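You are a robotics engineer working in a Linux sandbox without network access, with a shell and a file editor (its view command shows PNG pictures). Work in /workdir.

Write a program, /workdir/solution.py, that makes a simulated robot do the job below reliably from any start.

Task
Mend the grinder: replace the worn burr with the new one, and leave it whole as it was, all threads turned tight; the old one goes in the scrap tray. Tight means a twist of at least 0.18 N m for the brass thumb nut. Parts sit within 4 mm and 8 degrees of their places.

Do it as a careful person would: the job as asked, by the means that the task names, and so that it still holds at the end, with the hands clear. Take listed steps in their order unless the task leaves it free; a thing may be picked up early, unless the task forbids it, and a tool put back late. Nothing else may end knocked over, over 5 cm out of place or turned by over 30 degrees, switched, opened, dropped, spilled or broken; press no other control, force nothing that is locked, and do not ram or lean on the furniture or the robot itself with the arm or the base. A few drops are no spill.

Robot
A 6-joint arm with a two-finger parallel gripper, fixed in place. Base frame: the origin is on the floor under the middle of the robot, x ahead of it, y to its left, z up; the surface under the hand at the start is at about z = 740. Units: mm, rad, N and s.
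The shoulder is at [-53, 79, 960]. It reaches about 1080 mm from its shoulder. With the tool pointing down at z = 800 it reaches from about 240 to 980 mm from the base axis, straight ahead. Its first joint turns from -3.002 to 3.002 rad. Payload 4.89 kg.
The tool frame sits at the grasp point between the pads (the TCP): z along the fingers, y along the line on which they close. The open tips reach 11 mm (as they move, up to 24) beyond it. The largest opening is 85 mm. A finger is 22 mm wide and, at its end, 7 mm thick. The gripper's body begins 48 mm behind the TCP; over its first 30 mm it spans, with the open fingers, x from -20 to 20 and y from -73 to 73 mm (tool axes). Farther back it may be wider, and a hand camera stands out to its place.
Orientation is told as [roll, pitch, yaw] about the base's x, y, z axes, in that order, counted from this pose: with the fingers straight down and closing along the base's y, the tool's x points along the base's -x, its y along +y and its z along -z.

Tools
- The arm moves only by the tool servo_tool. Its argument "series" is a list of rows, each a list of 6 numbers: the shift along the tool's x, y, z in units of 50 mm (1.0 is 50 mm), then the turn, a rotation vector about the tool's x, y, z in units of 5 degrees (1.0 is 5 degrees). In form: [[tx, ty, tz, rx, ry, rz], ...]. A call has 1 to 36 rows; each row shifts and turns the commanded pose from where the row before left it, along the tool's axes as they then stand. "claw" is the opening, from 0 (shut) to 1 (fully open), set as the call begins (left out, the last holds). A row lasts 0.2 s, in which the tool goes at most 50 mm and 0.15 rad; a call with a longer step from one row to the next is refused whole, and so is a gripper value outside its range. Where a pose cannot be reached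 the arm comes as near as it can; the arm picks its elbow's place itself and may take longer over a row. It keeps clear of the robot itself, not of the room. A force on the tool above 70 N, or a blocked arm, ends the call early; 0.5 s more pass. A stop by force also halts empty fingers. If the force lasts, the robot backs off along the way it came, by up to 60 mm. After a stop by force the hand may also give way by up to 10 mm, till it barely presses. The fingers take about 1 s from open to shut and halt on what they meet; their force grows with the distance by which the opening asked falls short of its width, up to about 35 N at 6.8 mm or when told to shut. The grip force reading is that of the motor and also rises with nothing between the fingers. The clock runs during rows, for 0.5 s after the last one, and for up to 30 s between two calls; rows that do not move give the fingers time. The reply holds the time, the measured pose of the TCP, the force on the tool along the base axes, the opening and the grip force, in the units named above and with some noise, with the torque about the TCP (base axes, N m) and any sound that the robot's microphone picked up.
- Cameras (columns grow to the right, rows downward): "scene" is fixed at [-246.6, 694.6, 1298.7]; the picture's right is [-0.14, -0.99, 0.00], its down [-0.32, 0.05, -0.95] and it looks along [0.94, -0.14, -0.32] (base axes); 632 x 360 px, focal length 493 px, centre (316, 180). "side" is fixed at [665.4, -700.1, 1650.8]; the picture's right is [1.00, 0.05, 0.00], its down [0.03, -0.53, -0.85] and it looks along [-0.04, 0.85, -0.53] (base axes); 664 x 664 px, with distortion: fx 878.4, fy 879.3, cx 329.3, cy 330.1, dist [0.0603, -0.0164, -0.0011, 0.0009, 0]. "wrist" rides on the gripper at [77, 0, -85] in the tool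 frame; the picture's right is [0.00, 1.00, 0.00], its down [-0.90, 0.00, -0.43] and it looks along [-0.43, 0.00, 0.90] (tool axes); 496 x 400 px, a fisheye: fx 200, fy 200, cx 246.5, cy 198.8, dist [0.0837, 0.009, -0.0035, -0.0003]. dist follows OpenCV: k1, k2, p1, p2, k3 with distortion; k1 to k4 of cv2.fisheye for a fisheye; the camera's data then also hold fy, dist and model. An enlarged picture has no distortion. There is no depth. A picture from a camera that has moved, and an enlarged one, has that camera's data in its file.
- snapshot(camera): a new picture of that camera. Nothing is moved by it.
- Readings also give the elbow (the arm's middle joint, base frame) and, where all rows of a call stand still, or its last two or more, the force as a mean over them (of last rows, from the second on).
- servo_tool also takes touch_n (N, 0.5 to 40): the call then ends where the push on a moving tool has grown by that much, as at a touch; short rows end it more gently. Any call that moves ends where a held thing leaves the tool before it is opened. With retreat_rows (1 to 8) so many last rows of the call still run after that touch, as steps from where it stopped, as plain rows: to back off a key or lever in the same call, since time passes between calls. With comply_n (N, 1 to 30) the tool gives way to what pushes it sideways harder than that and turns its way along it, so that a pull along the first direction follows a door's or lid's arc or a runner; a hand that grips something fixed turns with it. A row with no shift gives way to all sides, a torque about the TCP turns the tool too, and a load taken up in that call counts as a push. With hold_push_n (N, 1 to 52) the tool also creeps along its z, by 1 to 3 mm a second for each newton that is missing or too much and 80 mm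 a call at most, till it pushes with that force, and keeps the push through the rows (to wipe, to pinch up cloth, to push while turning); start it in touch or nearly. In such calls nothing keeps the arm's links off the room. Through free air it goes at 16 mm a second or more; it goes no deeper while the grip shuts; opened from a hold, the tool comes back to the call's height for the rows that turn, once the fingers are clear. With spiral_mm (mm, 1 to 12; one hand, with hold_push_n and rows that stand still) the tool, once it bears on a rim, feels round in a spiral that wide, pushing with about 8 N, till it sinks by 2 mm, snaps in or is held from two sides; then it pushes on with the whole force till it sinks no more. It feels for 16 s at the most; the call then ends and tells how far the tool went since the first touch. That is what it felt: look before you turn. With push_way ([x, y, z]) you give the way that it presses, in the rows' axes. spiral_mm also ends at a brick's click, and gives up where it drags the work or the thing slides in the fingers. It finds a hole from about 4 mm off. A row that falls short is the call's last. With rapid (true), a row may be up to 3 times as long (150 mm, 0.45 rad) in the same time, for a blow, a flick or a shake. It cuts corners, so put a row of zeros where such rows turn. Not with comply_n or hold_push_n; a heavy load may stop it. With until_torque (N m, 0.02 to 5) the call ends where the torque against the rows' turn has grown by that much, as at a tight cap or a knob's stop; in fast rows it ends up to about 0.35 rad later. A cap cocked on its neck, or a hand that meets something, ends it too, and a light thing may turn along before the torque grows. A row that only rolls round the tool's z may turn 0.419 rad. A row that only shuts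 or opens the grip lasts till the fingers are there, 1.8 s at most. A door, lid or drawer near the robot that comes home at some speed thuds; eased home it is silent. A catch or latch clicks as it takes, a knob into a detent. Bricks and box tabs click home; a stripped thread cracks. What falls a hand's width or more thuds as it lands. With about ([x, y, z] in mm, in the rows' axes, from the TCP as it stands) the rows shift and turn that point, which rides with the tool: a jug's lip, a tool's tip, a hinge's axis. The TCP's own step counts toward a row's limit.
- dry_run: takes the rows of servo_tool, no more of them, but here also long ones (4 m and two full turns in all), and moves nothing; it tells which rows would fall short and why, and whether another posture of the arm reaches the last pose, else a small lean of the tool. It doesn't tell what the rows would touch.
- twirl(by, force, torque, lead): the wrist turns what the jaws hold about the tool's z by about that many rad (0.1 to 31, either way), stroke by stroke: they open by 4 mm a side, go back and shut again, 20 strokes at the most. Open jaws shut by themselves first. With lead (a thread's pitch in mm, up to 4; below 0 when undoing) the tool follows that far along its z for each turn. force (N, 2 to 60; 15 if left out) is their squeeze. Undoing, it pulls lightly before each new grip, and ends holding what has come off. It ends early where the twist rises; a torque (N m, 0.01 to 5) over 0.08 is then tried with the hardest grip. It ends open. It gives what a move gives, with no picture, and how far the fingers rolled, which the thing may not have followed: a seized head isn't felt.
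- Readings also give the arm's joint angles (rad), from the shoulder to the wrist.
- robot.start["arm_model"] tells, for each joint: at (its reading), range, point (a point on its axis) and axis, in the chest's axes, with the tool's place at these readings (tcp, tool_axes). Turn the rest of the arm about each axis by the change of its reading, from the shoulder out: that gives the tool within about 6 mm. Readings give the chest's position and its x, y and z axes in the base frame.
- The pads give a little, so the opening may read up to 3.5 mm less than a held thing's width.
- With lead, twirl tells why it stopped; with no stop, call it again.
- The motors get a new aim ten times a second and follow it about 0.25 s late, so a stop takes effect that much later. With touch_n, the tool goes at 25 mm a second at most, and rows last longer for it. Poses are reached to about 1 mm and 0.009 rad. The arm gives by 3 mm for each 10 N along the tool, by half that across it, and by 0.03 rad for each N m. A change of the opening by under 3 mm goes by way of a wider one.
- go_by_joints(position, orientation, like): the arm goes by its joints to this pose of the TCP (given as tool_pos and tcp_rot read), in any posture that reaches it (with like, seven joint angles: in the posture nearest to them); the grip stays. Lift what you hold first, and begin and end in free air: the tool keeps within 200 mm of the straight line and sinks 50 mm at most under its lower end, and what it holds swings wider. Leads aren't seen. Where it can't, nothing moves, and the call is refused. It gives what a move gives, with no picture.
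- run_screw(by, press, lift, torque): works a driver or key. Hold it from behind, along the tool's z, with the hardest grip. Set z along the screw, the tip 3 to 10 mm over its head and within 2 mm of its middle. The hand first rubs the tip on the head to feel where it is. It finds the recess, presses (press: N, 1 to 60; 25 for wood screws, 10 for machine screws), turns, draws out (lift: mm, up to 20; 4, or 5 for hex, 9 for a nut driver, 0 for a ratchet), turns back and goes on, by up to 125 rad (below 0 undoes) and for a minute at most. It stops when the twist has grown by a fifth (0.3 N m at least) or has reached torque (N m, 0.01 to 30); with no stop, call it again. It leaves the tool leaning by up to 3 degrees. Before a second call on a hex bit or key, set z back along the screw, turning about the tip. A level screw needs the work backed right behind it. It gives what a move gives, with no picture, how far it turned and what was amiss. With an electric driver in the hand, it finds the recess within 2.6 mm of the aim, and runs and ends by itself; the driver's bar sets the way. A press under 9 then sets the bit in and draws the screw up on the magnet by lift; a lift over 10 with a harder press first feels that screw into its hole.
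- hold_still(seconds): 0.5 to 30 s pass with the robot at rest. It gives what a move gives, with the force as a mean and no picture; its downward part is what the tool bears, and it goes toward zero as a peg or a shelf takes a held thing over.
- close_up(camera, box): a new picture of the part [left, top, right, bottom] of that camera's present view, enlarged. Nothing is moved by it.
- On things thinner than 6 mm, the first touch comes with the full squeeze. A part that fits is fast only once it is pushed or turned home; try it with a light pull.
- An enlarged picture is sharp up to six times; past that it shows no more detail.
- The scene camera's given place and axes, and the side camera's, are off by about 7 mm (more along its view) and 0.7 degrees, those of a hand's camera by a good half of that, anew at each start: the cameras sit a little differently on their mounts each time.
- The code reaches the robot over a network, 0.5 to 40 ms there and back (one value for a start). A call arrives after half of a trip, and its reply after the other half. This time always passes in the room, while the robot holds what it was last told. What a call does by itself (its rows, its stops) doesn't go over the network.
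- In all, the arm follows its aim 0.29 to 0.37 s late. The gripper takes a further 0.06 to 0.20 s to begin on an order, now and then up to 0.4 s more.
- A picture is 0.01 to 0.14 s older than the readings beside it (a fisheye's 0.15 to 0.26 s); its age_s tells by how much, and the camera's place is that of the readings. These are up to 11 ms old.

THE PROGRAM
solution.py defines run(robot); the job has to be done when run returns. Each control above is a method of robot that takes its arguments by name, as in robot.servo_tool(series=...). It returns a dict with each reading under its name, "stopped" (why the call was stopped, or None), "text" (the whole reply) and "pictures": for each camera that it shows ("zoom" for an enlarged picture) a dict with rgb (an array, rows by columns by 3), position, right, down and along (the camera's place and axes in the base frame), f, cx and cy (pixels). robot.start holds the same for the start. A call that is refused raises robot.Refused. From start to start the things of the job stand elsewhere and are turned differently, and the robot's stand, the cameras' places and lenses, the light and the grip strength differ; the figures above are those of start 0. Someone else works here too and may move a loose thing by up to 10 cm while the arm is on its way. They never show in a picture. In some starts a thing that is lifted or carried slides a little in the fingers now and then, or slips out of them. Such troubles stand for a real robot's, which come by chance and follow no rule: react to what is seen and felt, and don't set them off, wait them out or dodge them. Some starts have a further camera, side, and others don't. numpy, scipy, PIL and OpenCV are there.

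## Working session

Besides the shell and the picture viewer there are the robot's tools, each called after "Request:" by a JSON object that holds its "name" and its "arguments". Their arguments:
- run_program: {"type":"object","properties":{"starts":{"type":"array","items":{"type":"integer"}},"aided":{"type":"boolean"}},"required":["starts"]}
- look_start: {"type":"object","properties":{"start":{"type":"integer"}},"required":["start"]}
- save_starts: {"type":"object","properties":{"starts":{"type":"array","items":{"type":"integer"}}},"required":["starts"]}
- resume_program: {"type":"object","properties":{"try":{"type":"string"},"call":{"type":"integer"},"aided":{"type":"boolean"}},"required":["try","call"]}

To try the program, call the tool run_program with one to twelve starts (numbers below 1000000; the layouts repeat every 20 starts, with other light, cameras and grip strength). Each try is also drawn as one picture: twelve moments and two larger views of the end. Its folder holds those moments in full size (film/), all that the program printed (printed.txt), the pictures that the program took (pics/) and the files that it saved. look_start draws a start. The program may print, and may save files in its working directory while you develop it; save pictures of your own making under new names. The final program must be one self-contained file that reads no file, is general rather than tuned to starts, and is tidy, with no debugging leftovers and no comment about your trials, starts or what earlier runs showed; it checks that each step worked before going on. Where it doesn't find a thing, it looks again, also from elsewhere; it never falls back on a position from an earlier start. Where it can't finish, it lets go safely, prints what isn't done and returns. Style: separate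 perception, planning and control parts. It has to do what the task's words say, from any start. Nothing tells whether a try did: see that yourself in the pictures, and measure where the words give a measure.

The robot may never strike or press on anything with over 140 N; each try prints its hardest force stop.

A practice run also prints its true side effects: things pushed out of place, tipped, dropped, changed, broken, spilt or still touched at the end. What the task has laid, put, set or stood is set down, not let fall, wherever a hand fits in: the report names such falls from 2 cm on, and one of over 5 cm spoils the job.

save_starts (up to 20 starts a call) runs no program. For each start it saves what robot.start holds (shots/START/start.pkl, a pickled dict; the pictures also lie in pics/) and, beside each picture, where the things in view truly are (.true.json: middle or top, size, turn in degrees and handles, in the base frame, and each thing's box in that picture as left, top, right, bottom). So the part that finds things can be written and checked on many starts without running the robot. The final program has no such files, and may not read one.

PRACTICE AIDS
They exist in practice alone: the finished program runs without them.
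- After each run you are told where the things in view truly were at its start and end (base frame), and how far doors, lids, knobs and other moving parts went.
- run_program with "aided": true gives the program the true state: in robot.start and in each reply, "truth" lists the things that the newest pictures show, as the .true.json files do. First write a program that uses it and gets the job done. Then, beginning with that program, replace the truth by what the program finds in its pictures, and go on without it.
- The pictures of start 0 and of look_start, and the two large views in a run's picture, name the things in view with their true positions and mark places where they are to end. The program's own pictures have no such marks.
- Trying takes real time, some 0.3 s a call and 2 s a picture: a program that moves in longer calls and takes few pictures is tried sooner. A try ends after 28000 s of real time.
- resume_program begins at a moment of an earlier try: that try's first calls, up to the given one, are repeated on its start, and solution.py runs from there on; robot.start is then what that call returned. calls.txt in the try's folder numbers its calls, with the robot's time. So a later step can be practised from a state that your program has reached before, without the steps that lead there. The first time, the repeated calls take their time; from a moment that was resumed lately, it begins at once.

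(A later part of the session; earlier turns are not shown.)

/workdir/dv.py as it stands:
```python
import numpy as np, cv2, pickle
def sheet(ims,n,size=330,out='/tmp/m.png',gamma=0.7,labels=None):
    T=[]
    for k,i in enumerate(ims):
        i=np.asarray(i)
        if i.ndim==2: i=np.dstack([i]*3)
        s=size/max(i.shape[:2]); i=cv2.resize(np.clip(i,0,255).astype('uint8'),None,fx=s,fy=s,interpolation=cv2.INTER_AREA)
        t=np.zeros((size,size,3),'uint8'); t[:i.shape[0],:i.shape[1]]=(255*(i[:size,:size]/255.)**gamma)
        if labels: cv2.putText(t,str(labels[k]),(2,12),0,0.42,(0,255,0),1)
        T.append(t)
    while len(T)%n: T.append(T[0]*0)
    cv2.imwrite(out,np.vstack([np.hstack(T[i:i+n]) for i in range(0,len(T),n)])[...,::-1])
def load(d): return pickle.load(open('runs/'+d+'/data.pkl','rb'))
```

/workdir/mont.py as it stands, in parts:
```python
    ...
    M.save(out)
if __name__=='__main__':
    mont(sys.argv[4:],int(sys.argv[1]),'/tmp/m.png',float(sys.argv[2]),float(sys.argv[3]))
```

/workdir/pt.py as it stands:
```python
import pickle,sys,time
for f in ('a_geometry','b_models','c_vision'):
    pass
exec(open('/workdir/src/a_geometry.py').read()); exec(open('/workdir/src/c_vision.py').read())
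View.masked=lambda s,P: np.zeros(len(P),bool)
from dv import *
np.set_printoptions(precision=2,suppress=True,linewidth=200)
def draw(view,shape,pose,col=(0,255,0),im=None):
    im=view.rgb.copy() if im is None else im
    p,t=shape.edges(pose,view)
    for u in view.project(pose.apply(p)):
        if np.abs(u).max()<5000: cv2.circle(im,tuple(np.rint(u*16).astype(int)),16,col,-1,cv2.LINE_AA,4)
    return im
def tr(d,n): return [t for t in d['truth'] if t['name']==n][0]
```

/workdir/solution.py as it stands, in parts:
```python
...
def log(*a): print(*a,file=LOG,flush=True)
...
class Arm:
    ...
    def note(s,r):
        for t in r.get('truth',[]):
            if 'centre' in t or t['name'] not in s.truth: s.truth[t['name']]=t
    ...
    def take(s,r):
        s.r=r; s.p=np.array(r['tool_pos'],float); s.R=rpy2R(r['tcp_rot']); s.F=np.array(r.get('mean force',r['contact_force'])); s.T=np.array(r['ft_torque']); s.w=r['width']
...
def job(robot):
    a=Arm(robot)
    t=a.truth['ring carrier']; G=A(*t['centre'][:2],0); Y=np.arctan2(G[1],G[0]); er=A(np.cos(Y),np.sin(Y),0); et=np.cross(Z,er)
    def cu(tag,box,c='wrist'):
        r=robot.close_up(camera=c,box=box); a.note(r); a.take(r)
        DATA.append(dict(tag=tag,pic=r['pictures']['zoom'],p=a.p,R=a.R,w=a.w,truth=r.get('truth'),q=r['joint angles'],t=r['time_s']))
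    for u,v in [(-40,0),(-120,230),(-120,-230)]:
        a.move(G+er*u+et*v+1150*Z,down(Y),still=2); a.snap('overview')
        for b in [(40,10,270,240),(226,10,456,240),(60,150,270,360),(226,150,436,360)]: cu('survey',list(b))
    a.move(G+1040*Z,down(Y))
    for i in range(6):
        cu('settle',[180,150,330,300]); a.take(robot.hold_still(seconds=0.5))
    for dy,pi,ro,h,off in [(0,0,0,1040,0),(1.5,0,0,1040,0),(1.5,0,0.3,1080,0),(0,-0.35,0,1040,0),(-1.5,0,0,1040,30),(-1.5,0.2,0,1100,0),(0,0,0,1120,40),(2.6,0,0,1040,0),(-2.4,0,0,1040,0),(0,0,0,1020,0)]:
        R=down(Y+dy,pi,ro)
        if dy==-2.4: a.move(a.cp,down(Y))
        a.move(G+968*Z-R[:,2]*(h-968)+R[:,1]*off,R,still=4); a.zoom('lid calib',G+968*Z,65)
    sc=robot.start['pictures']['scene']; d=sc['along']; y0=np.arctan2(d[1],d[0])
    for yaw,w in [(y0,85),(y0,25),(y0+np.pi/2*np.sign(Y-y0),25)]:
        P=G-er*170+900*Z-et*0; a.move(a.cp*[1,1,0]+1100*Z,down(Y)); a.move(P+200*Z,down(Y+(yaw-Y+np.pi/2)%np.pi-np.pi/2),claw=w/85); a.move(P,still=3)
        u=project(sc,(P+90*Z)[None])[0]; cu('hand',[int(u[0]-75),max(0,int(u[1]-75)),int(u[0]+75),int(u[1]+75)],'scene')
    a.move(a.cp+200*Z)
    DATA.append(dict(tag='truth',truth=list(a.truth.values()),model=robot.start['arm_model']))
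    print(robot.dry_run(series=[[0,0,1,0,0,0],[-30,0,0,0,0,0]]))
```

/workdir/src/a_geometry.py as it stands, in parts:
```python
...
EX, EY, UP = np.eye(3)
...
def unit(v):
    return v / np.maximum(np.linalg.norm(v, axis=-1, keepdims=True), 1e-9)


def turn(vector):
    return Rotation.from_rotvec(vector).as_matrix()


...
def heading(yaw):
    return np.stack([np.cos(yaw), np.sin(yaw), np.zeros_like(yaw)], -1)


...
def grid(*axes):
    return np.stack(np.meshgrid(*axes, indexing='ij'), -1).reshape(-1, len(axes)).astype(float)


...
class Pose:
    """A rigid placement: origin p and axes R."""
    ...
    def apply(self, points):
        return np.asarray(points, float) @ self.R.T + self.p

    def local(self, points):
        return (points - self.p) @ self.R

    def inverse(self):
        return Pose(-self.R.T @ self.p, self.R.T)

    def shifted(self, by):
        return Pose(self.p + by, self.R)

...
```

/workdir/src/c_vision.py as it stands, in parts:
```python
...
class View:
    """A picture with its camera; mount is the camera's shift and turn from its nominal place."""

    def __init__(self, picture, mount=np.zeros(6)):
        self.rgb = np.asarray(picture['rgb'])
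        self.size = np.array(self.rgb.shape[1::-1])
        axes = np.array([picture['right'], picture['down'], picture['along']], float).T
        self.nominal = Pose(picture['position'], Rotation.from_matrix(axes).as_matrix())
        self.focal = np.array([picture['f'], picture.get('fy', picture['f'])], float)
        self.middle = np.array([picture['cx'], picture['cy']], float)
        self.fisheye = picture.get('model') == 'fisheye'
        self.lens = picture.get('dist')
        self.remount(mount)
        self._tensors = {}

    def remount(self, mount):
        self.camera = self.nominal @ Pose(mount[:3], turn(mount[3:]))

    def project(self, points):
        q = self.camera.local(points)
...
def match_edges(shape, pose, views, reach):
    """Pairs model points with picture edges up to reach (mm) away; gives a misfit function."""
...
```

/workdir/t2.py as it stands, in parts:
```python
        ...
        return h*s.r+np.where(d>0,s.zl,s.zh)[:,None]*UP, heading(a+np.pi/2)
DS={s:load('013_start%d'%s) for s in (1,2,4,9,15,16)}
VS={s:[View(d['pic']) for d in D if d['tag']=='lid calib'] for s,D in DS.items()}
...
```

Request:
{"name": "run_program", "arguments": {"starts": [0,2,3,5,6,7,8,11,12,13,18,19], "aided": true}}

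```text
start 0: the program crashed; ended at 3 s after 3 calls; force stops 0; side effects: none; picture: runs/015_start0/film.png
truly, at the start (base frame, mm): new burr middle [573.0, 485.0, 752.0], turned -158.0 degrees; ring carrier middle [689.0, 456.0, 874.0], turned -45.0 degrees; hopper gasket middle [689.0, 456.0, 874.0], turned -45.0 degrees; grinder hopper middle [689.0, 456.0, 922.0], turned -45.0 degrees; grinder lid middle [689.0, 456.0, 972.0], turned -45.0 degrees; scrap tray top [944.0, 286.0, 744.0], turned -45.0 degrees
truly, at the end (base frame, mm): new burr middle [573.0, 485.0, 752.0], turned -158.0 degrees; ring carrier middle [689.0, 456.0, 874.0], turned -45.0 degrees; hopper gasket middle [689.0, 456.0, 874.0], turned -45.0 degrees; grinder hopper middle [689.0, 456.0, 922.0], turned -45.0 degrees; grinder lid middle [689.0, 456.0, 972.0], turned -45.0 degrees; scrap tray top [944.0, 286.0, 744.0], turned -45.0 degrees; coffee grinder middle [669.0, 435.0, 821.0], turned -45.0 degrees
Traceback (most recent call last):
  File "solution.py", line 84, in run
    try: job(robot)
         ~~~^^^^^^^
  File "solution.py", line 94, in job
    for b in [(40,10,270,240),(226,10,456,240),(60,150,270,360),(226,150,436,360)]: cu('survey',list(b))
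                                                                                    ~~^^^^^^^^^^^^^^^^^^
  File "solution.py", line 90, in cu
    r=robot.close_up(camera=c,box=box); a.note(r); a.take(r)
                                                   ~~~~~~^^^
  File "solution.py", line 28, in take
    s.r=r; s.p=np.array(r['tool_pos'],float); s.R=rpy2R(r['tcp_rot']); s.F=np.array(r.get('mean force',r['contact_force'])); s.T=np.array(r['ft_torque']); s.w=r['width']
                        ~^^^^^^^^^^^^
KeyError: 'tool_pos'

start 2: the program crashed; ended at 3 s after 3 calls; force stops 0; side effects: none; picture: runs/015_start2/film.png
truly, at the start (base frame, mm): new burr middle [770.0, 105.0, 752.0], turned 81.0 degrees; ring carrier middle [660.0, -15.0, 874.0], turned -90.0 degrees; hopper gasket middle [660.0, -15.0, 874.0], turned -90.0 degrees; grinder hopper middle [660.0, -15.0, 922.0], turned -90.0 degrees; grinder lid middle [660.0, -15.0, 972.0], turned -90.0 degrees; scrap tray top [720.0, -315.0, 744.0], turned -90.0 degrees
truly, at the end (base frame, mm): new burr middle [770.0, 105.0, 752.0], turned 81.0 degrees; ring carrier middle [660.0, -15.0, 874.0], turned -90.0 degrees; hopper gasket middle [660.0, -15.0, 874.0], turned -90.0 degrees; grinder hopper middle [660.0, -15.0, 922.0], turned -90.0 degrees; grinder lid middle [660.0, -15.0, 972.0], turned -90.0 degrees; scrap tray top [720.0, -315.0, 744.0], turned -90.0 degrees; coffee grinder middle [631.0, -15.0, 821.0], turned -90.0 degrees
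Traceback (most recent call last):
  File "solution.py", line 84, in run
    try: job(robot)
         ~~~^^^^^^^
  File "solution.py", line 94, in job
    for b in [(40,10,270,240),(226,10,456,240),(60,150,270,360),(226,150,436,360)]: cu('survey',list(b))
                                                                                    ~~^^^^^^^^^^^^^^^^^^
  File "solution.py", line 90, in cu
    r=robot.close_up(camera=c,box=box); a.note(r); a.take(r)
                                                   ~~~~~~^^^
  File "solution.py", line 28, in take
    s.r=r; s.p=np.array(r['tool_pos'],float); s.R=rpy2R(r['tcp_rot']); s.F=np.array(r.get('mean force',r['contact_force'])); s.T=np.array(r['ft_torque']); s.w=r['width']
                        ~^^^^^^^^^^^^
KeyError: 'tool_pos'

start 3: the program crashed; ended at 3 s after 3 calls; force stops 0; side effects: none; picture: runs/015_start3/film.png
truly, at the start (base frame, mm): new burr middle [594.0, 451.0, 752.0], turned 86.0 degrees; ring carrier middle [654.0, 350.0, 874.0], turned -45.0 degrees; hopper gasket middle [654.0, 350.0, 874.0], turned -45.0 degrees; grinder hopper middle [654.0, 350.0, 922.0], turned -45.0 degrees; grinder lid middle [654.0, 350.0, 972.0], turned -45.0 degrees; scrap tray top [909.0, 180.0, 744.0], turned -45.0 degrees
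truly, at the end (base frame, mm): new burr middle [594.0, 451.0, 752.0], turned 86.0 degrees; ring carrier middle [654.0, 350.0, 874.0], turned -45.0 degrees; hopper gasket middle [654.0, 350.0, 874.0], turned -45.0 degrees; grinder hopper middle [654.0, 350.0, 922.0], turned -45.0 degrees; grinder lid middle [654.0, 350.0, 972.0], turned -45.0 degrees; scrap tray top [909.0, 180.0, 744.0], turned -45.0 degrees; coffee grinder middle [633.0, 329.0, 821.0], turned -45.0 degrees
Traceback (most recent call last):
  File "solution.py", line 84, in run
    try: job(robot)
         ~~~^^^^^^^
  File "solution.py", line 94, in job
    for b in [(40,10,270,240),(226,10,456,240),(60,150,270,360),(226,150,436,360)]: cu('survey',list(b))
                                                                                    ~~^^^^^^^^^^^^^^^^^^
  File "solution.py", line 90, in cu
    r=robot.close_up(camera=c,box=box); a.note(r); a.take(r)
                                                   ~~~~~~^^^
  File "solution.py", line 28, in take
    s.r=r; s.p=np.array(r['tool_pos'],float); s.R=rpy2R(r['tcp_rot']); s.F=np.array(r.get('mean force',r['contact_force'])); s.T=np.array(r['ft_torque']); s.w=r['width']
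                        ~^^^^^^^^^^^^
KeyError: 'tool_pos'

start 5: the program crashed; ended at 3 s after 3 calls; force stops 0; side effects: none; picture: runs/015_start5/film.png
truly, at the start (base frame, mm): new burr middle [-13.0, 498.0, 752.0], turned 72.0 degrees; ring carrier middle [165.0, 660.0, 874.0], turned 0.0 degrees; hopper gasket middle [165.0, 660.0, 874.0], turned 0.0 degrees; grinder hopper middle [165.0, 660.0, 922.0], turned 0.0 degrees; grinder lid middle [165.0, 660.0, 972.0], turned 0.0 degrees; scrap tray top [465.0, 720.0, 744.0], turned 0.0 degrees
truly, at the end (base frame, mm): new burr middle [-13.0, 498.0, 752.0], turned 72.0 degrees; ring carrier middle [165.0, 660.0, 874.0], turned 0.0 degrees; hopper gasket middle [165.0, 660.0, 874.0], turned 0.0 degrees; grinder hopper middle [165.0, 660.0, 922.0], turned 0.0 degrees; grinder lid middle [165.0, 660.0, 972.0], turned 0.0 degrees; scrap tray top [465.0, 720.0, 744.0], turned 0.0 degrees; coffee grinder middle [165.0, 630.0, 821.0], turned 0.0 degrees
Traceback (most recent call last):
  File "solution.py", line 84, in run
    try: job(robot)
         ~~~^^^^^^^
  File "solution.py", line 94, in job
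    for b in [(40,10,270,240),(226,10,456,240),(60,150,270,360),(226,150,436,360)]: cu('survey',list(b))
                                                                                    ~~^^^^^^^^^^^^^^^^^^
  File "solution.py", line 90, in cu
    r=robot.close_up(camera=c,box=box); a.note(r); a.take(r)
                                                   ~~~~~~^^^
  File "solution.py", line 28, in take
    s.r=r; s.p=np.array(r['tool_pos'],float); s.R=rpy2R(r['tcp_rot']); s.F=np.array(r.get('mean force',r['contact_force'])); s.T=np.array(r['ft_torque']); s.w=r['width']
                        ~^^^^^^^^^^^^
KeyError: 'tool_pos'

start 6: the program crashed; ended at 3 s after 3 calls; force stops 0; side effects: none; picture: runs/015_start6/film.png
truly, at the start (base frame, mm): new burr middle [522.0, 527.0, 752.0], turned -90.0 degrees; ring carrier middle [619.0, 456.0, 874.0], turned -45.0 degrees; hopper gasket middle [619.0, 456.0, 874.0], turned -45.0 degrees; grinder hopper middle [619.0, 456.0, 922.0], turned -45.0 degrees; grinder lid middle [619.0, 456.0, 972.0], turned -45.0 degrees; scrap tray top [873.0, 287.0, 744.0], turned -45.0 degrees
truly, at the end (base frame, mm): new burr middle [522.0, 527.0, 752.0], turned -90.0 degrees; ring carrier middle [619.0, 456.0, 874.0], turned -45.0 degrees; hopper gasket middle [619.0, 456.0, 874.0], turned -45.0 degrees; grinder hopper middle [619.0, 456.0, 922.0], turned -45.0 degrees; grinder lid middle [619.0, 456.0, 972.0], turned -45.0 degrees; scrap tray top [873.0, 287.0, 744.0], turned -45.0 degrees; coffee grinder middle [598.0, 435.0, 821.0], turned -45.0 degrees
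Traceback (most recent call last):
  File "solution.py", line 84, in run
    try: job(robot)
         ~~~^^^^^^^
  File "solution.py", line 94, in job
    for b in [(40,10,270,240),(226,10,456,240),(60,150,270,360),(226,150,436,360)]: cu('survey',list(b))
                                                                                    ~~^^^^^^^^^^^^^^^^^^
  File "solution.py", line 90, in cu
    r=robot.close_up(camera=c,box=box); a.note(r); a.take(r)
                                                   ~~~~~~^^^
  File "solution.py", line 28, in take
    s.r=r; s.p=np.array(r['tool_pos'],float); s.R=rpy2R(r['tcp_rot']); s.F=np.array(r.get('mean force',r['contact_force'])); s.T=np.array(r['ft_torque']); s.w=r['width']
                        ~^^^^^^^^^^^^
KeyError: 'tool_pos'

start 7: the program crashed; ended at 3 s after 3 calls; force stops 0; side effects: none; picture: runs/015_start7/film.png
truly, at the start (base frame, mm): new burr middle [274.0, 518.0, 752.0], turned 108.0 degrees; ring carrier middle [619.0, 527.0, 874.0], turned -45.0 degrees; hopper gasket middle [619.0, 527.0, 874.0], turned -45.0 degrees; grinder hopper middle [619.0, 527.0, 922.0], turned -45.0 degrees; grinder lid middle [619.0, 527.0, 972.0], turned -45.0 degrees; scrap tray top [873.0, 357.0, 744.0], turned -45.0 degrees
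truly, at the end (base frame, mm): new burr middle [274.0, 518.0, 752.0], turned 108.0 degrees; ring carrier middle [619.0, 527.0, 874.0], turned -45.0 degrees; hopper gasket middle [619.0, 527.0, 874.0], turned -45.0 degrees; grinder hopper middle [619.0, 527.0, 922.0], turned -45.0 degrees; grinder lid middle [619.0, 527.0, 972.0], turned -45.0 degrees; scrap tray top [873.0, 357.0, 744.0], turned -45.0 degrees; coffee grinder middle [598.0, 506.0, 821.0], turned -45.0 degrees
Traceback (most recent call last):
  File "solution.py", line 84, in run
    try: job(robot)
         ~~~^^^^^^^
  File "solution.py", line 94, in job
    for b in [(40,10,270,240),(226,10,456,240),(60,150,270,360),(226,150,436,360)]: cu('survey',list(b))
                                                                                    ~~^^^^^^^^^^^^^^^^^^
  File "solution.py", line 90, in cu
    r=robot.close_up(camera=c,box=box); a.note(r); a.take(r)
                                                   ~~~~~~^^^
  File "solution.py", line 28, in take
    s.r=r; s.p=np.array(r['tool_pos'],float); s.R=rpy2R(r['tcp_rot']); s.F=np.array(r.get('mean force',r['contact_force'])); s.T=np.array(r['ft_torque']); s.w=r['width']
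                        ~^^^^^^^^^^^^
KeyError: 'tool_pos'

start 8: the program crashed; ended at 2 s after 3 calls; force stops 0; side effects: none; picture: runs/015_start8/film.png
truly, at the start (base frame, mm): new burr middle [516.0, 215.0, 752.0], turned 1.0 degrees; ring carrier middle [654.0, 350.0, 874.0], turned -45.0 degrees; hopper gasket middle [654.0, 350.0, 874.0], turned -45.0 degrees; grinder hopper middle [654.0, 350.0, 922.0], turned -45.0 degrees; grinder lid middle [654.0, 350.0, 972.0], turned -45.0 degrees; scrap tray top [909.0, 180.0, 744.0], turned -45.0 degrees
truly, at the end (base frame, mm): new burr middle [516.0, 215.0, 752.0], turned 1.0 degrees; ring carrier middle [654.0, 350.0, 874.0], turned -45.0 degrees; hopper gasket middle [654.0, 350.0, 874.0], turned -45.0 degrees; grinder hopper middle [654.0, 350.0, 922.0], turned -45.0 degrees; grinder lid middle [654.0, 350.0, 972.0], turned -45.0 degrees; scrap tray top [909.0, 180.0, 744.0], turned -45.0 degrees; coffee grinder middle [633.0, 329.0, 821.0], turned -45.0 degrees
Traceback (most recent call last):
  File "solution.py", line 84, in run
    try: job(robot)
         ~~~^^^^^^^
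  File "solution.py", line 94, in job
    for b in [(40,10,270,240),(226,10,456,240),(60,150,270,360),(226,150,436,360)]: cu('survey',list(b))
                                                                                    ~~^^^^^^^^^^^^^^^^^^
  File "solution.py", line 90, in cu
    r=robot.close_up(camera=c,box=box); a.note(r); a.take(r)
                                                   ~~~~~~^^^
  File "solution.py", line 28, in take
    s.r=r; s.p=np.array(r['tool_pos'],float); s.R=rpy2R(r['tcp_rot']); s.F=np.array(r.get('mean force',r['contact_force'])); s.T=np.array(r['ft_torque']); s.w=r['width']
                        ~^^^^^^^^^^^^
KeyError: 'tool_pos'

start 11: the program crashed; ended at 3 s after 3 calls; force stops 0; side effects: none; picture: runs/015_start11/film.png
truly, at the start (base frame, mm): new burr middle [302.0, 560.0, 752.0], turned 135.0 degrees; ring carrier middle [583.0, 491.0, 874.0], turned -45.0 degrees; hopper gasket middle [583.0, 491.0, 874.0], turned -45.0 degrees; grinder hopper middle [583.0, 491.0, 922.0], turned -45.0 degrees; grinder lid middle [583.0, 491.0, 972.0], turned -45.0 degrees; scrap tray top [838.0, 322.0, 744.0], turned -45.0 degrees
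truly, at the end (base frame, mm): new burr middle [302.0, 560.0, 752.0], turned 135.0 degrees; ring carrier middle [583.0, 491.0, 874.0], turned -45.0 degrees; hopper gasket middle [583.0, 491.0, 874.0], turned -45.0 degrees; grinder hopper middle [583.0, 491.0, 922.0], turned -45.0 degrees; grinder lid middle [583.0, 491.0, 972.0], turned -45.0 degrees; scrap tray top [838.0, 322.0, 744.0], turned -45.0 degrees; coffee grinder middle [563.0, 471.0, 821.0], turned -45.0 degrees
Traceback (most recent call last):
  File "solution.py", line 84, in run
    try: job(robot)
         ~~~^^^^^^^
  File "solution.py", line 94, in job
    for b in [(40,10,270,240),(226,10,456,240),(60,150,270,360),(226,150,436,360)]: cu('survey',list(b))
                                                                                    ~~^^^^^^^^^^^^^^^^^^
  File "solution.py", line 90, in cu
    r=robot.close_up(camera=c,box=box); a.note(r); a.take(r)
                                                   ~~~~~~^^^
  File "solution.py", line 28, in take
    s.r=r; s.p=np.array(r['tool_pos'],float); s.R=rpy2R(r['tcp_rot']); s.F=np.array(r.get('mean force',r['contact_force'])); s.T=np.array(r['ft_torque']); s.w=r['width']
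                        ~^^^^^^^^^^^^
KeyError: 'tool_pos'

start 12: the program crashed; ended at 3 s after 3 calls; force stops 0; side effects: none; picture: runs/015_start12/film.png
truly, at the start (base frame, mm): new burr middle [619.0, 589.0, 752.0], turned 97.0 degrees; ring carrier middle [548.0, 456.0, 874.0], turned -45.0 degrees; hopper gasket middle [548.0, 456.0, 874.0], turned -45.0 degrees; grinder hopper middle [548.0, 456.0, 922.0], turned -45.0 degrees; grinder lid middle [548.0, 456.0, 972.0], turned -45.0 degrees; scrap tray top [803.0, 287.0, 744.0], turned -45.0 degrees
truly, at the end (base frame, mm): new burr middle [619.0, 589.0, 752.0], turned 97.0 degrees; ring carrier middle [548.0, 456.0, 874.0], turned -45.0 degrees; hopper gasket middle [548.0, 456.0, 874.0], turned -45.0 degrees; grinder hopper middle [548.0, 456.0, 922.0], turned -45.0 degrees; grinder lid middle [548.0, 456.0, 972.0], turned -45.0 degrees; scrap tray top [803.0, 287.0, 744.0], turned -45.0 degrees; coffee grinder middle [527.0, 435.0, 821.0], turned -45.0 degrees
Traceback (most recent call last):
  File "solution.py", line 84, in run
    try: job(robot)
         ~~~^^^^^^^
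  File "solution.py", line 94, in job
    for b in [(40,10,270,240),(226,10,456,240),(60,150,270,360),(226,150,436,360)]: cu('survey',list(b))
                                                                                    ~~^^^^^^^^^^^^^^^^^^
  File "solution.py", line 90, in cu
    r=robot.close_up(camera=c,box=box); a.note(r); a.take(r)
                                                   ~~~~~~^^^
  File "solution.py", line 28, in take
    s.r=r; s.p=np.array(r['tool_pos'],float); s.R=rpy2R(r['tcp_rot']); s.F=np.array(r.get('mean force',r['contact_force'])); s.T=np.array(r['ft_torque']); s.w=r['width']
                        ~^^^^^^^^^^^^
KeyError: 'tool_pos'

start 13: the program crashed; ended at 2 s after 3 calls; force stops 0; side effects: none; picture: runs/015_start13/film.png
truly, at the start (base frame, mm): new burr middle [742.0, 546.0, 752.0], turned 80.0 degrees; ring carrier middle [654.0, 421.0, 874.0], turned -45.0 degrees; hopper gasket middle [654.0, 421.0, 874.0], turned -45.0 degrees; grinder hopper middle [654.0, 421.0, 922.0], turned -45.0 degrees; grinder lid middle [654.0, 421.0, 972.0], turned -45.0 degrees; scrap tray top [909.0, 251.0, 744.0], turned -45.0 degrees; coffee grinder middle [633.0, 400.0, 821.0], turned -45.0 degrees
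truly, at the end (base frame, mm): new burr middle [742.0, 546.0, 752.0], turned 80.0 degrees; ring carrier middle [654.0, 421.0, 874.0], turned -45.0 degrees; hopper gasket middle [654.0, 421.0, 874.0], turned -45.0 degrees; grinder hopper middle [654.0, 421.0, 922.0], turned -45.0 degrees; grinder lid middle [654.0, 421.0, 972.0], turned -45.0 degrees; scrap tray top [909.0, 251.0, 744.0], turned -45.0 degrees; coffee grinder middle [633.0, 400.0, 821.0], turned -45.0 degrees
Traceback (most recent call last):
  File "solution.py", line 84, in run
    try: job(robot)
         ~~~^^^^^^^
  File "solution.py", line 94, in job
    for b in [(40,10,270,240),(226,10,456,240),(60,150,270,360),(226,150,436,360)]: cu('survey',list(b))
                                                                                    ~~^^^^^^^^^^^^^^^^^^
  File "solution.py", line 90, in cu
    r=robot.close_up(camera=c,box=box); a.note(r); a.take(r)
                                                   ~~~~~~^^^
  File "solution.py", line 28, in take
    s.r=r; s.p=np.array(r['tool_pos'],float); s.R=rpy2R(r['tcp_rot']); s.F=np.array(r.get('mean force',r['contact_force'])); s.T=np.array(r['ft_torque']); s.w=r['width']
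                        ~^^^^^^^^^^^^
KeyError: 'tool_pos'

start 18: the program crashed; ended at 2 s after 3 calls; force stops 0; side effects: none; picture: runs/015_start18/film.png
truly, at the start (base frame, mm): new burr middle [625.0, 288.0, 752.0], turned -140.0 degrees; ring carrier middle [660.0, -15.0, 874.0], turned -90.0 degrees; hopper gasket middle [660.0, -15.0, 874.0], turned -90.0 degrees; grinder hopper middle [660.0, -15.0, 922.0], turned -90.0 degrees; grinder lid middle [660.0, -15.0, 972.0], turned -90.0 degrees; scrap tray top [720.0, -315.0, 744.0], turned -90.0 degrees; coffee grinder middle [631.0, -15.0, 821.0], turned -90.0 degrees
truly, at the end (base frame, mm): new burr middle [625.0, 288.0, 752.0], turned -140.0 degrees; ring carrier middle [660.0, -15.0, 874.0], turned -90.0 degrees; hopper gasket middle [660.0, -15.0, 874.0], turned -90.0 degrees; grinder hopper middle [660.0, -15.0, 922.0], turned -90.0 degrees; grinder lid middle [660.0, -15.0, 972.0], turned -90.0 degrees; scrap tray top [720.0, -315.0, 744.0], turned -90.0 degrees; coffee grinder middle [631.0, -15.0, 821.0], turned -90.0 degrees
Traceback (most recent call last):
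  File "solution.py", line 84, in run
    try: job(robot)
         ~~~^^^^^^^
  File "solution.py", line 94, in job
    for b in [(40,10,270,240),(226,10,456,240),(60,150,270,360),(226,150,436,360)]: cu('survey',list(b))
                                                                                    ~~^^^^^^^^^^^^^^^^^^
  File "solution.py", line 90, in cu
    r=robot.close_up(camera=c,box=box); a.note(r); a.take(r)
                                                   ~~~~~~^^^
  File "solution.py", line 28, in take
    s.r=r; s.p=np.array(r['tool_pos'],float); s.R=rpy2R(r['tcp_rot']); s.F=np.array(r.get('mean force',r['contact_force'])); s.T=np.array(r['ft_torque']); s.w=r['width']
                        ~^^^^^^^^^^^^
KeyError: 'tool_pos'

start 19: the program crashed; ended at 3 s after 3 calls; force stops 0; side effects: none; picture: runs/015_start19/film.png
truly, at the start (base frame, mm): new burr middle [516.0, 502.0, 752.0], turned -21.0 degrees; ring carrier middle [619.0, 456.0, 874.0], turned -45.0 degrees; hopper gasket middle [619.0, 456.0, 874.0], turned -45.0 degrees; grinder hopper middle [619.0, 456.0, 922.0], turned -45.0 degrees; grinder lid middle [619.0, 456.0, 972.0], turned -45.0 degrees; scrap tray top [873.0, 287.0, 744.0], turned -45.0 degrees
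truly, at the end (base frame, mm): new burr middle [516.0, 502.0, 752.0], turned -21.0 degrees; ring carrier middle [619.0, 456.0, 874.0], turned -45.0 degrees; hopper gasket middle [619.0, 456.0, 874.0], turned -45.0 degrees; grinder hopper middle [619.0, 456.0, 922.0], turned -45.0 degrees; grinder lid middle [619.0, 456.0, 972.0], turned -45.0 degrees; scrap tray top [873.0, 287.0, 744.0], turned -45.0 degrees; coffee grinder middle [598.0, 435.0, 821.0], turned -45.0 degrees
Traceback (most recent call last):
  File "solution.py", line 84, in run
    try: job(robot)
         ~~~^^^^^^^
  File "solution.py", line 94, in job
    for b in [(40,10,270,240),(226,10,456,240),(60,150,270,360),(226,150,436,360)]: cu('survey',list(b))
                                                                                    ~~^^^^^^^^^^^^^^^^^^
  File "solution.py", line 90, in cu
    r=robot.close_up(camera=c,box=box); a.note(r); a.take(r)
                                                   ~~~~~~^^^
  File "solution.py", line 28, in take
    s.r=r; s.p=np.array(r['tool_pos'],float); s.R=rpy2R(r['tcp_rot']); s.F=np.array(r.get('mean force',r['contact_force'])); s.T=np.array(r['ft_torque']); s.w=r['width']
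                        ~^^^^^^^^^^^^
KeyError: 'tool_pos'
```

```bash
cd /workdir && rm -rf runs/015_* && python3 - <<'E'
s=open('solution.py').read()
s=s.replace("a.note(r); a.take(r)\n","a.note(r)\n").replace("q=r['joint angles'],t=r['time_s']","q=a.r['joint angles'],t=a.r['time_s']")
s=s.replace("    print(robot.dry_run(series=[[0,0,1,0,0,0],[-30,0,0,0,0,0]]))","    log(robot.dry_run(series=[[0,0,1,0,0,0],[-30,0,0,0,0,0]]))")
s=s.replace("    try: job(robot)\n","    try: job(robot)\n    except Exception as e:\n        import traceback; log(traceback.format_exc()); print(repr(e)[:200])\n")
open('solution.py','w').write(s)
E
```

```text
(no output)
```

Request:
{"name": "run_program", "arguments": {"starts": [5], "aided": true}}

```text
start 5: the program ran to its end; ended at 81 s after 66 calls; force stops 0; side effects: none; picture: runs/016_start5/film.png
truly, at the start (base frame, mm): new burr middle [-13.0, 498.0, 752.0], turned 72.0 degrees; ring carrier middle [165.0, 660.0, 874.0], turned 0.0 degrees; hopper gasket middle [165.0, 660.0, 874.0], turned 0.0 degrees; grinder hopper middle [165.0, 660.0, 922.0], turned 0.0 degrees; grinder lid middle [165.0, 660.0, 972.0], turned 0.0 degrees; scrap tray top [465.0, 720.0, 744.0], turned 0.0 degrees
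truly, at the end (base frame, mm): new burr middle [-13.0, 498.0, 752.0], turned 72.0 degrees; ring carrier middle [165.0, 660.0, 874.0], turned 0.0 degrees; hopper gasket middle [165.0, 660.0, 874.0], turned 0.0 degrees; grinder hopper middle [165.0, 660.0, 922.0], turned 0.0 degrees; grinder lid middle [165.0, 660.0, 972.0], turned 0.0 degrees; scrap tray top [465.0, 720.0, 744.0], turned 0.0 degrees; coffee grinder middle [165.0, 630.0, 821.0], turned 0.0 degrees
```

```bash
cd /workdir && tail -1 runs/016_start5/log.txt | cut -c1-900; python3 - <<'E'
from pt import *
D=load('016_start5')
for d in D:
    if d['tag'] in('settle','lid calib'):
        v=View(d['pic']); T=Pose(d['p'],d['R']).inverse()@v.nominal
        print(d['tag'],d['p'],v.nominal.p,T.p,np.degrees(Rotation.from_matrix(T.R).as_euler('xyz')))
I=[d for d in D if d['tag'] in('overview','survey')][:10]+[d for d in D if d['tag']=='hand']
sheet([d['pic']['rgb'] for d in I],5,size=380)
E
```

```text
{'stopped': None, 'text': 'would fall short: row 2 (row 2: joint 3 at its end (1 is at the shoulder); short by 1139.0 mm and 0.0 rad; no clear posture reaches the last pose from here)', 'would fall short': 'row 2 (row 2: joint 3 at its end (1 is at the shoulder); short by 1139.0 mm and 0.0 rad; no clear posture reaches the last pose from here)', 'truth': [{'name': 'new burr', 'centre': [-13.0, 498.0, 752.0], 'size': [36.0, 34.0, 24.0], 'yaw': 72.0, 'tilt': 0, 'foot_top_z': [740.0, 764.0]}, {'name': 'ring carrier', 'centre': [165.0, 660.0, 874.0], 'size': [100.0, 90.0, 35.0], 'yaw': 0.0, 'tilt': 0, 'foot_top_z': [857.0, 892.0]}, {'name': 'hopper gasket', 'centre': [165.0, 660.0, 874.0], 'size': [56.0, 55.0, 11.0], 'yaw': 0.0, 'tilt': 0, 'foot_top_z': [869.0, 880.0]}, {'name': 'grinder hopper', 'centre': [165.0,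 660.0, 922.0], 'size': [100.0, 98.0, 85.0], 'yaw': 0.0, 'tilt': 0, 'foot_top_z
settle [ 164.7  658.8 1038.4] [ 145.   584.1 1122.9] [ 77.42   0.76 -84.35] [-25.49   0.01  90.01]
settle [ 164.8  658.6 1038.4] [ 145.3  583.9 1122.7] [ 77.2    0.65 -84.3 ] [-25.48   0.07  90.02]
settle [ 164.8  658.6 1038.4] [ 145.4  583.9 1122.7] [ 77.17   0.55 -84.3 ] [-25.48   0.07  90.02]
settle [ 164.8  658.6 1038.4] [ 145.3  583.9 1122.7] [ 77.2    0.65 -84.3 ] [-25.48   0.07  90.01]
settle [ 164.8  658.6 1038.4] [ 145.3  583.9 1122.7] [ 77.2    0.65 -84.3 ] [-25.48   0.07  90.01]
settle [ 164.8  658.6 1038.4] [ 145.3  583.9 1122.7] [ 77.2    0.65 -84.3 ] [-25.48   0.07  90.01]
lid calib [ 164.8  658.6 1038.4] [ 145.4  583.9 1122.7] [ 77.17   0.55 -84.3 ] [-25.48   0.07  90.02]
lid calib [ 164.8  660.5 1040.6] [ 237.   636.5 1125. ] [ 76.08   0.25 -84.4 ] [-25.59  -0.    90.01]
lid calib [ 174.2  691.9 1073.5] [ 254.3  691.5 1154.1] [ 76.22   0.45 -84.28] [-25.59   0.01  90.  ]
lid calib [ 159.2  636.9 1035.8] [ 133.9  538.8 1088.9] [ 77.21   0.8  -84.39] [-25.5    0.12  89.99]
lid calib [ 169.3  690.5 1040.2] [  92.8  703.5 1124.7] [ 77.6   -0.04 -84.5 ] [-25.43  -0.03  90.04]
lid calib [ 190.7  655.3 1098.9] [ 132.3  665.4 1196.5] [ 77.39   0.01 -83.96] [-25.48   0.    90.06]
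lid calib [ 125.   669.9 1120.5] [ 105.3  595.1 1205.2] [ 77.52   0.58 -84.55] [-25.5    0.1   89.96]
lid calib [ 164.6  660.4 1041.8] [ 218.6  714.1 1126.3] [ 76.32  -0.33 -84.35] [-25.55  -0.06  89.94]
lid calib [ 164.2  660.8 1041.1] [ 127.2  728.1 1125.2] [ 76.97  -0.7  -83.95] [-25.53  -0.06  90.04]
lid calib [ 164.2  660.7 1021. ] [ 145.   585.9 1105.7] [ 77.39   0.58 -84.55] [-25.47   0.01  90.01]
```

View /tmp/m.png

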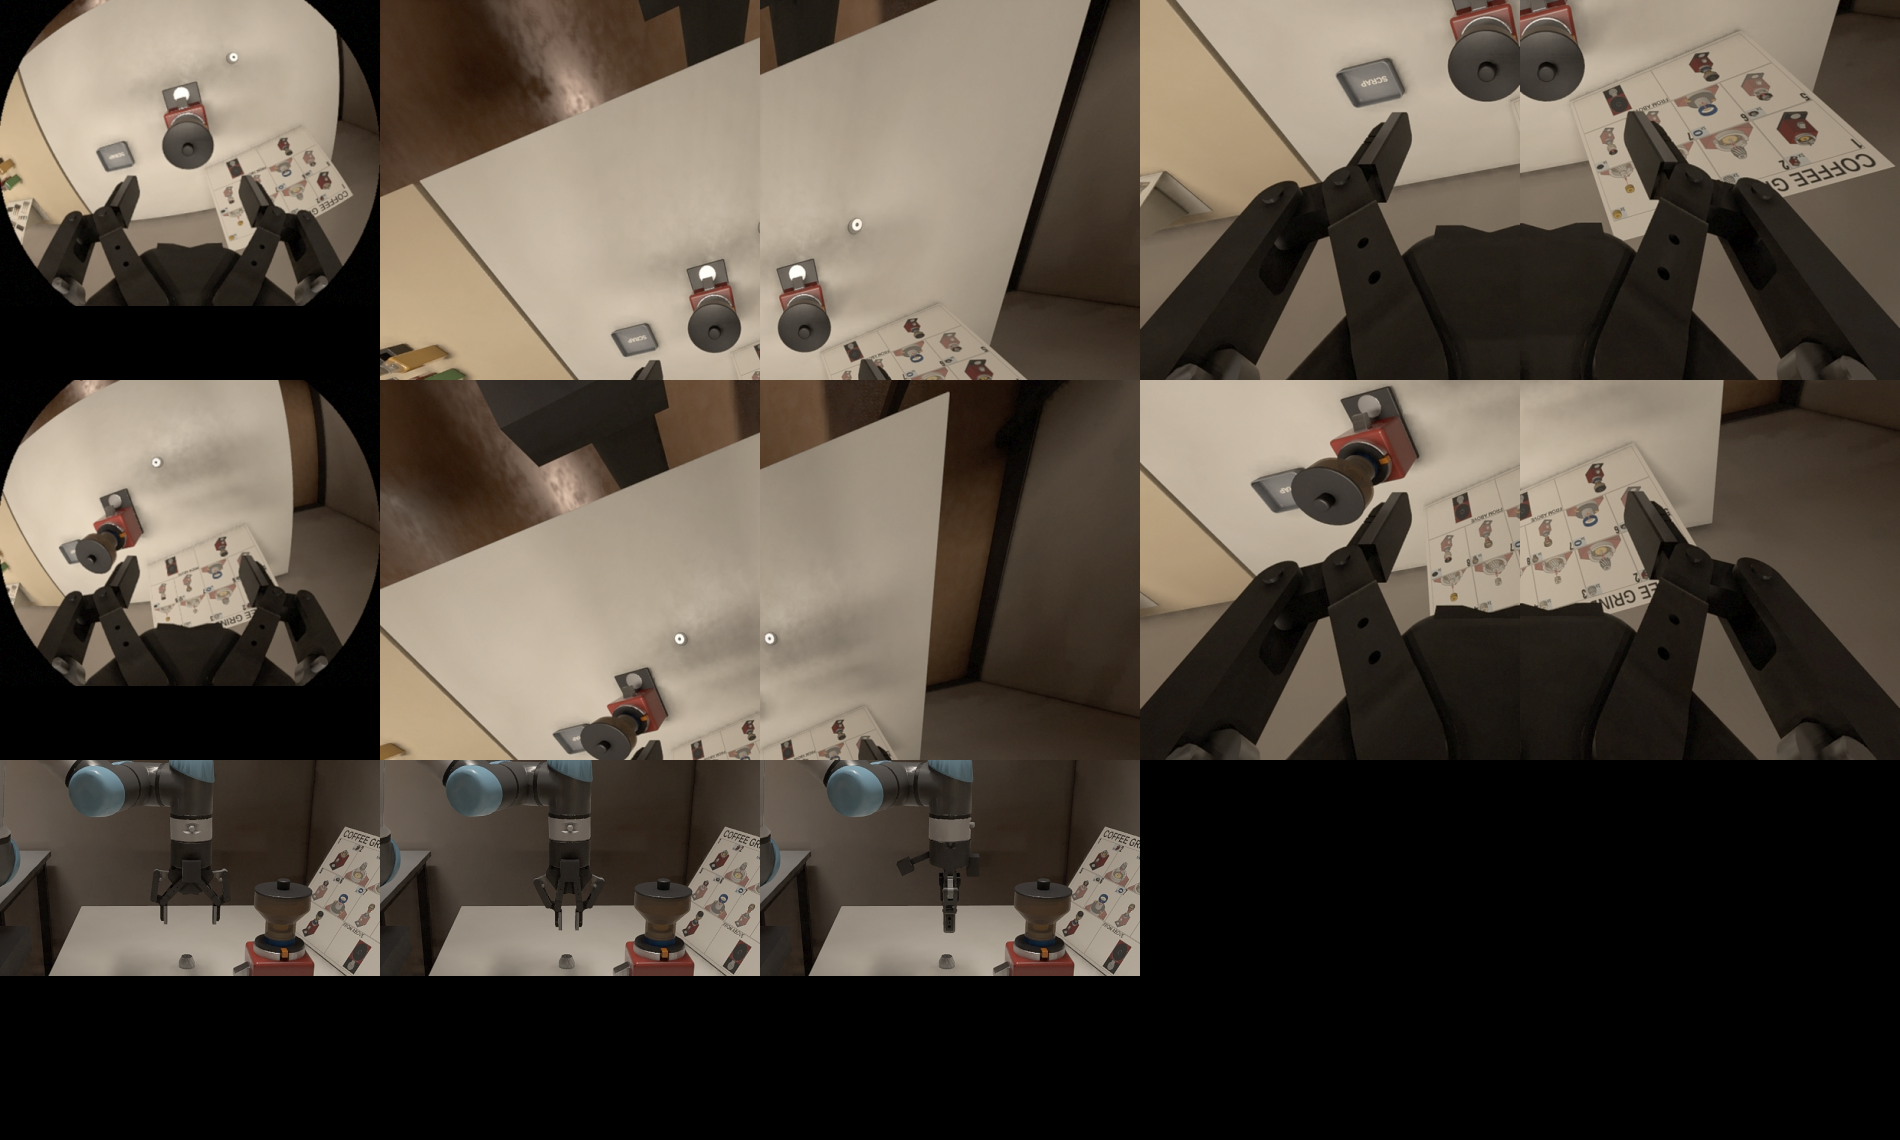

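```bash
cd /workdir && python3 - <<'E'
s=open('src/c_vision.py').read()
old=s[s.index('    """A picture with its camera'):s.index('        self.focal =')]
new='''    """A picture with its camera; that of the wrist is placed by the tool's pose and its mount."""

    def __init__(self, picture, tool=None, mount=None):
        self.rgb = np.asarray(picture['rgb'])
        self.size = np.array(self.rgb.shape[1::-1])
        axes = np.array([picture['right'], picture['down'], picture['along']], float).T
        self.camera = tool @ mount if mount else Pose(picture['position'], Rotation.from_matrix(axes).as_matrix())
        self.tool = tool
'''
s=s.replace(old,new).replace("        self.remount(mount)\n","")
s=s.replace('''    def remount(self, mount):
        self.camera = self.nominal @ Pose(mount[:3], turn(mount[3:]))

''','')
open('src/c_vision.py','w').write(s)
E
cat >> pt.py <<'E'
a_=np.radians(25.5); NOM=Pose((76.8,0,-84.4),np.array([[0,1,0],[-np.cos(a_),0,-np.sin(a_)],[-np.sin(a_),0,np.cos(a_)]]).T)
def mk(d,mount=NOM): return View(d['pic'],Pose(d['p'],d['R']),mount)
E
cat > t1.py <<'E'
from pt import *
class Disc:
    def __init__(s,r,zl,zh): s.r,s.zl,s.zh=r,zl,zh
    def edges(s,pose,view):
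        a=np.linspace(0,2*np.pi,120,endpoint=False); h=heading(a); e=pose.local(view.camera.p)
        face=unit(e-h*s.r-UP*8); d=(face*h).sum(1)
        return h*s.r+np.where(d>0,s.zl,s.zh)[:,None]*UP, heading(a+np.pi/2)
def calibrate(views,pose,shape):
    S=np.array([3,3,3,.006,.006,.006]); x=np.zeros(9)
    def place(x):
        mount=NOM@Pose(x[:3]*3,turn(x[3:6]*.006))
        for v in views: v.camera=v.tool@mount
        return mount,pose.shifted(x[6:]*[20,20,2])
    for reach in (6,4,2,1,.6,.4):
        misfit=match_edges(shape,place(x)[1],views,reach)
        def terms(x):
            m=misfit(place(x)[1]); return np.r_[np.sign(m)*np.sqrt(np.log1p(m*m)),x]
        x=least_squares(terms,x,max_nfev=20).x
    mount,p=place(x)
    return mount,p,misfit(p),x[:6]*S*[1,1,1,57.3,57.3,57.3]
DS={s:load('013_start%d'%s) for s in (1,2,4,9,15,16)}; DS[5]=load('016_start5')
if __name__=='__main__':
  VS={s:[mk(d) for d in D if d['tag']=='lid calib'] for s,D in DS.items()}
  for r,zl,zh in [(51,7,9),(50.6,7,10),(50.8,7,9),(50.8,7,11),(50.8,7,10)]:
    out=[];M={}
    for s in DS:
        t=tr(DS[s][0],'grinder lid'); pose=Pose(t['centre'][:2]+[958])
        mount,p,m,x=calibrate(VS[s],pose,Disc(r,zl,zh)); M[s]=(mount.p,mount.R,p.p)
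        out.append(np.r_[np.median(np.abs(m[m!=0])),p.p-pose.p,x])
    out=np.array(out); print(r,zl,zh,out[:,0],out[:,1:4].mean(0),out[:,1:4].std(0))
  print(out); pickle.dump(M,open('/tmp/mounts.pkl','wb'))
E
python3 t1.py
python3 - <<'E'
from pt import *
D=load('016_start5'); ims=[]
for d in [d for d in D if d['tag']=='hand']:
    v=View(d['pic']); T=Pose(d['p'],d['R']); ax=0 if abs(T.R[:,0]@v.camera.R[:,0])>.7 else 1
    g=grid(np.arange(-130,130,.4),np.arange(-330,40,.4)); P=np.zeros((len(g),3)); P[:,ax]=g[:,0]; P[:,2]=g[:,1]
    uv=v.project(T.apply(P)).reshape(650,925,2).astype('float32'); im=cv2.remap(v.rgb,uv[...,0],uv[...,1],cv2.INTER_CUBIC).transpose(1,0,2).copy()
    im=(255*np.clip(im/150.,0,1)**.6).astype('uint8')
    for x in range(-120,130,20): cv2.line(im,(int((x+130)/.4),0),(int((x+130)/.4),925),(0,160,0),1); cv2.putText(im,str(x),(int((x+130)/.4)-10,915),0,.4,(255,255,0))
    for z in range(-320,40,20): cv2.line(im,(0,int((z+330)/.4)),(650,int((z+330)/.4)),(0,160,0),1); cv2.putText(im,str(z),(2,int((z+330)/.4)),0,.4,(255,255,0))
    ims.append(im)
cv2.imwrite('/tmp/m.png',np.hstack(ims)[...,::-1])
E
```

```text
51 7 9 [0.35 0.35 0.36 0.41 0.31 0.51 0.32] [ 0.07 -0.05  1.78] [0.2  0.33 0.4 ]
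50.6 7 10 [0.35 0.3  0.36 0.28 0.35 0.42 0.29] [ 0.03 -0.03  0.31] [0.2  0.32 0.4 ]
50.8 7 9 [0.32 0.33 0.31 0.32 0.29 0.45 0.27] [ 0.08 -0.03  1.64] [0.21 0.32 0.43]
50.8 7 11 [0.37 0.36 0.39 0.36 0.36 0.45 0.3 ] [ 0.04 -0.05 -0.33] [0.19 0.33 0.38]
50.8 7 10 [0.35 0.32 0.36 0.34 0.32 0.46 0.29] [ 0.03 -0.04  0.42] [0.18 0.33 0.47]
[[ 0.35  0.2  -0.33 -0.08 -2.16  4.72  0.27 -0.24 -0.72  0.41]
 [ 0.32 -0.1  -0.01  0.07  4.1   0.17 -2.32 -0.08  0.11 -0.1 ]
 [ 0.36  0.04 -0.27  0.4  -3.27 -1.79  3.3   0.13  0.01  0.1 ]
 [ 0.34 -0.2   0.31  0.24 -3.04  0.6   4.82  0.12  0.12  0.02]
 [ 0.32 -0.19  0.52  1.07 -0.64 -3.23 -1.68 -0.07  0.04  0.06]
 [ 0.46  0.32 -0.46  1.18 -1.05  2.51 -3.86 -0.15 -0.23  0.35]
 [ 0.29  0.11 -0.07  0.06 -0.39  1.27 -5.52 -0.17  0.09  0.49]]
```

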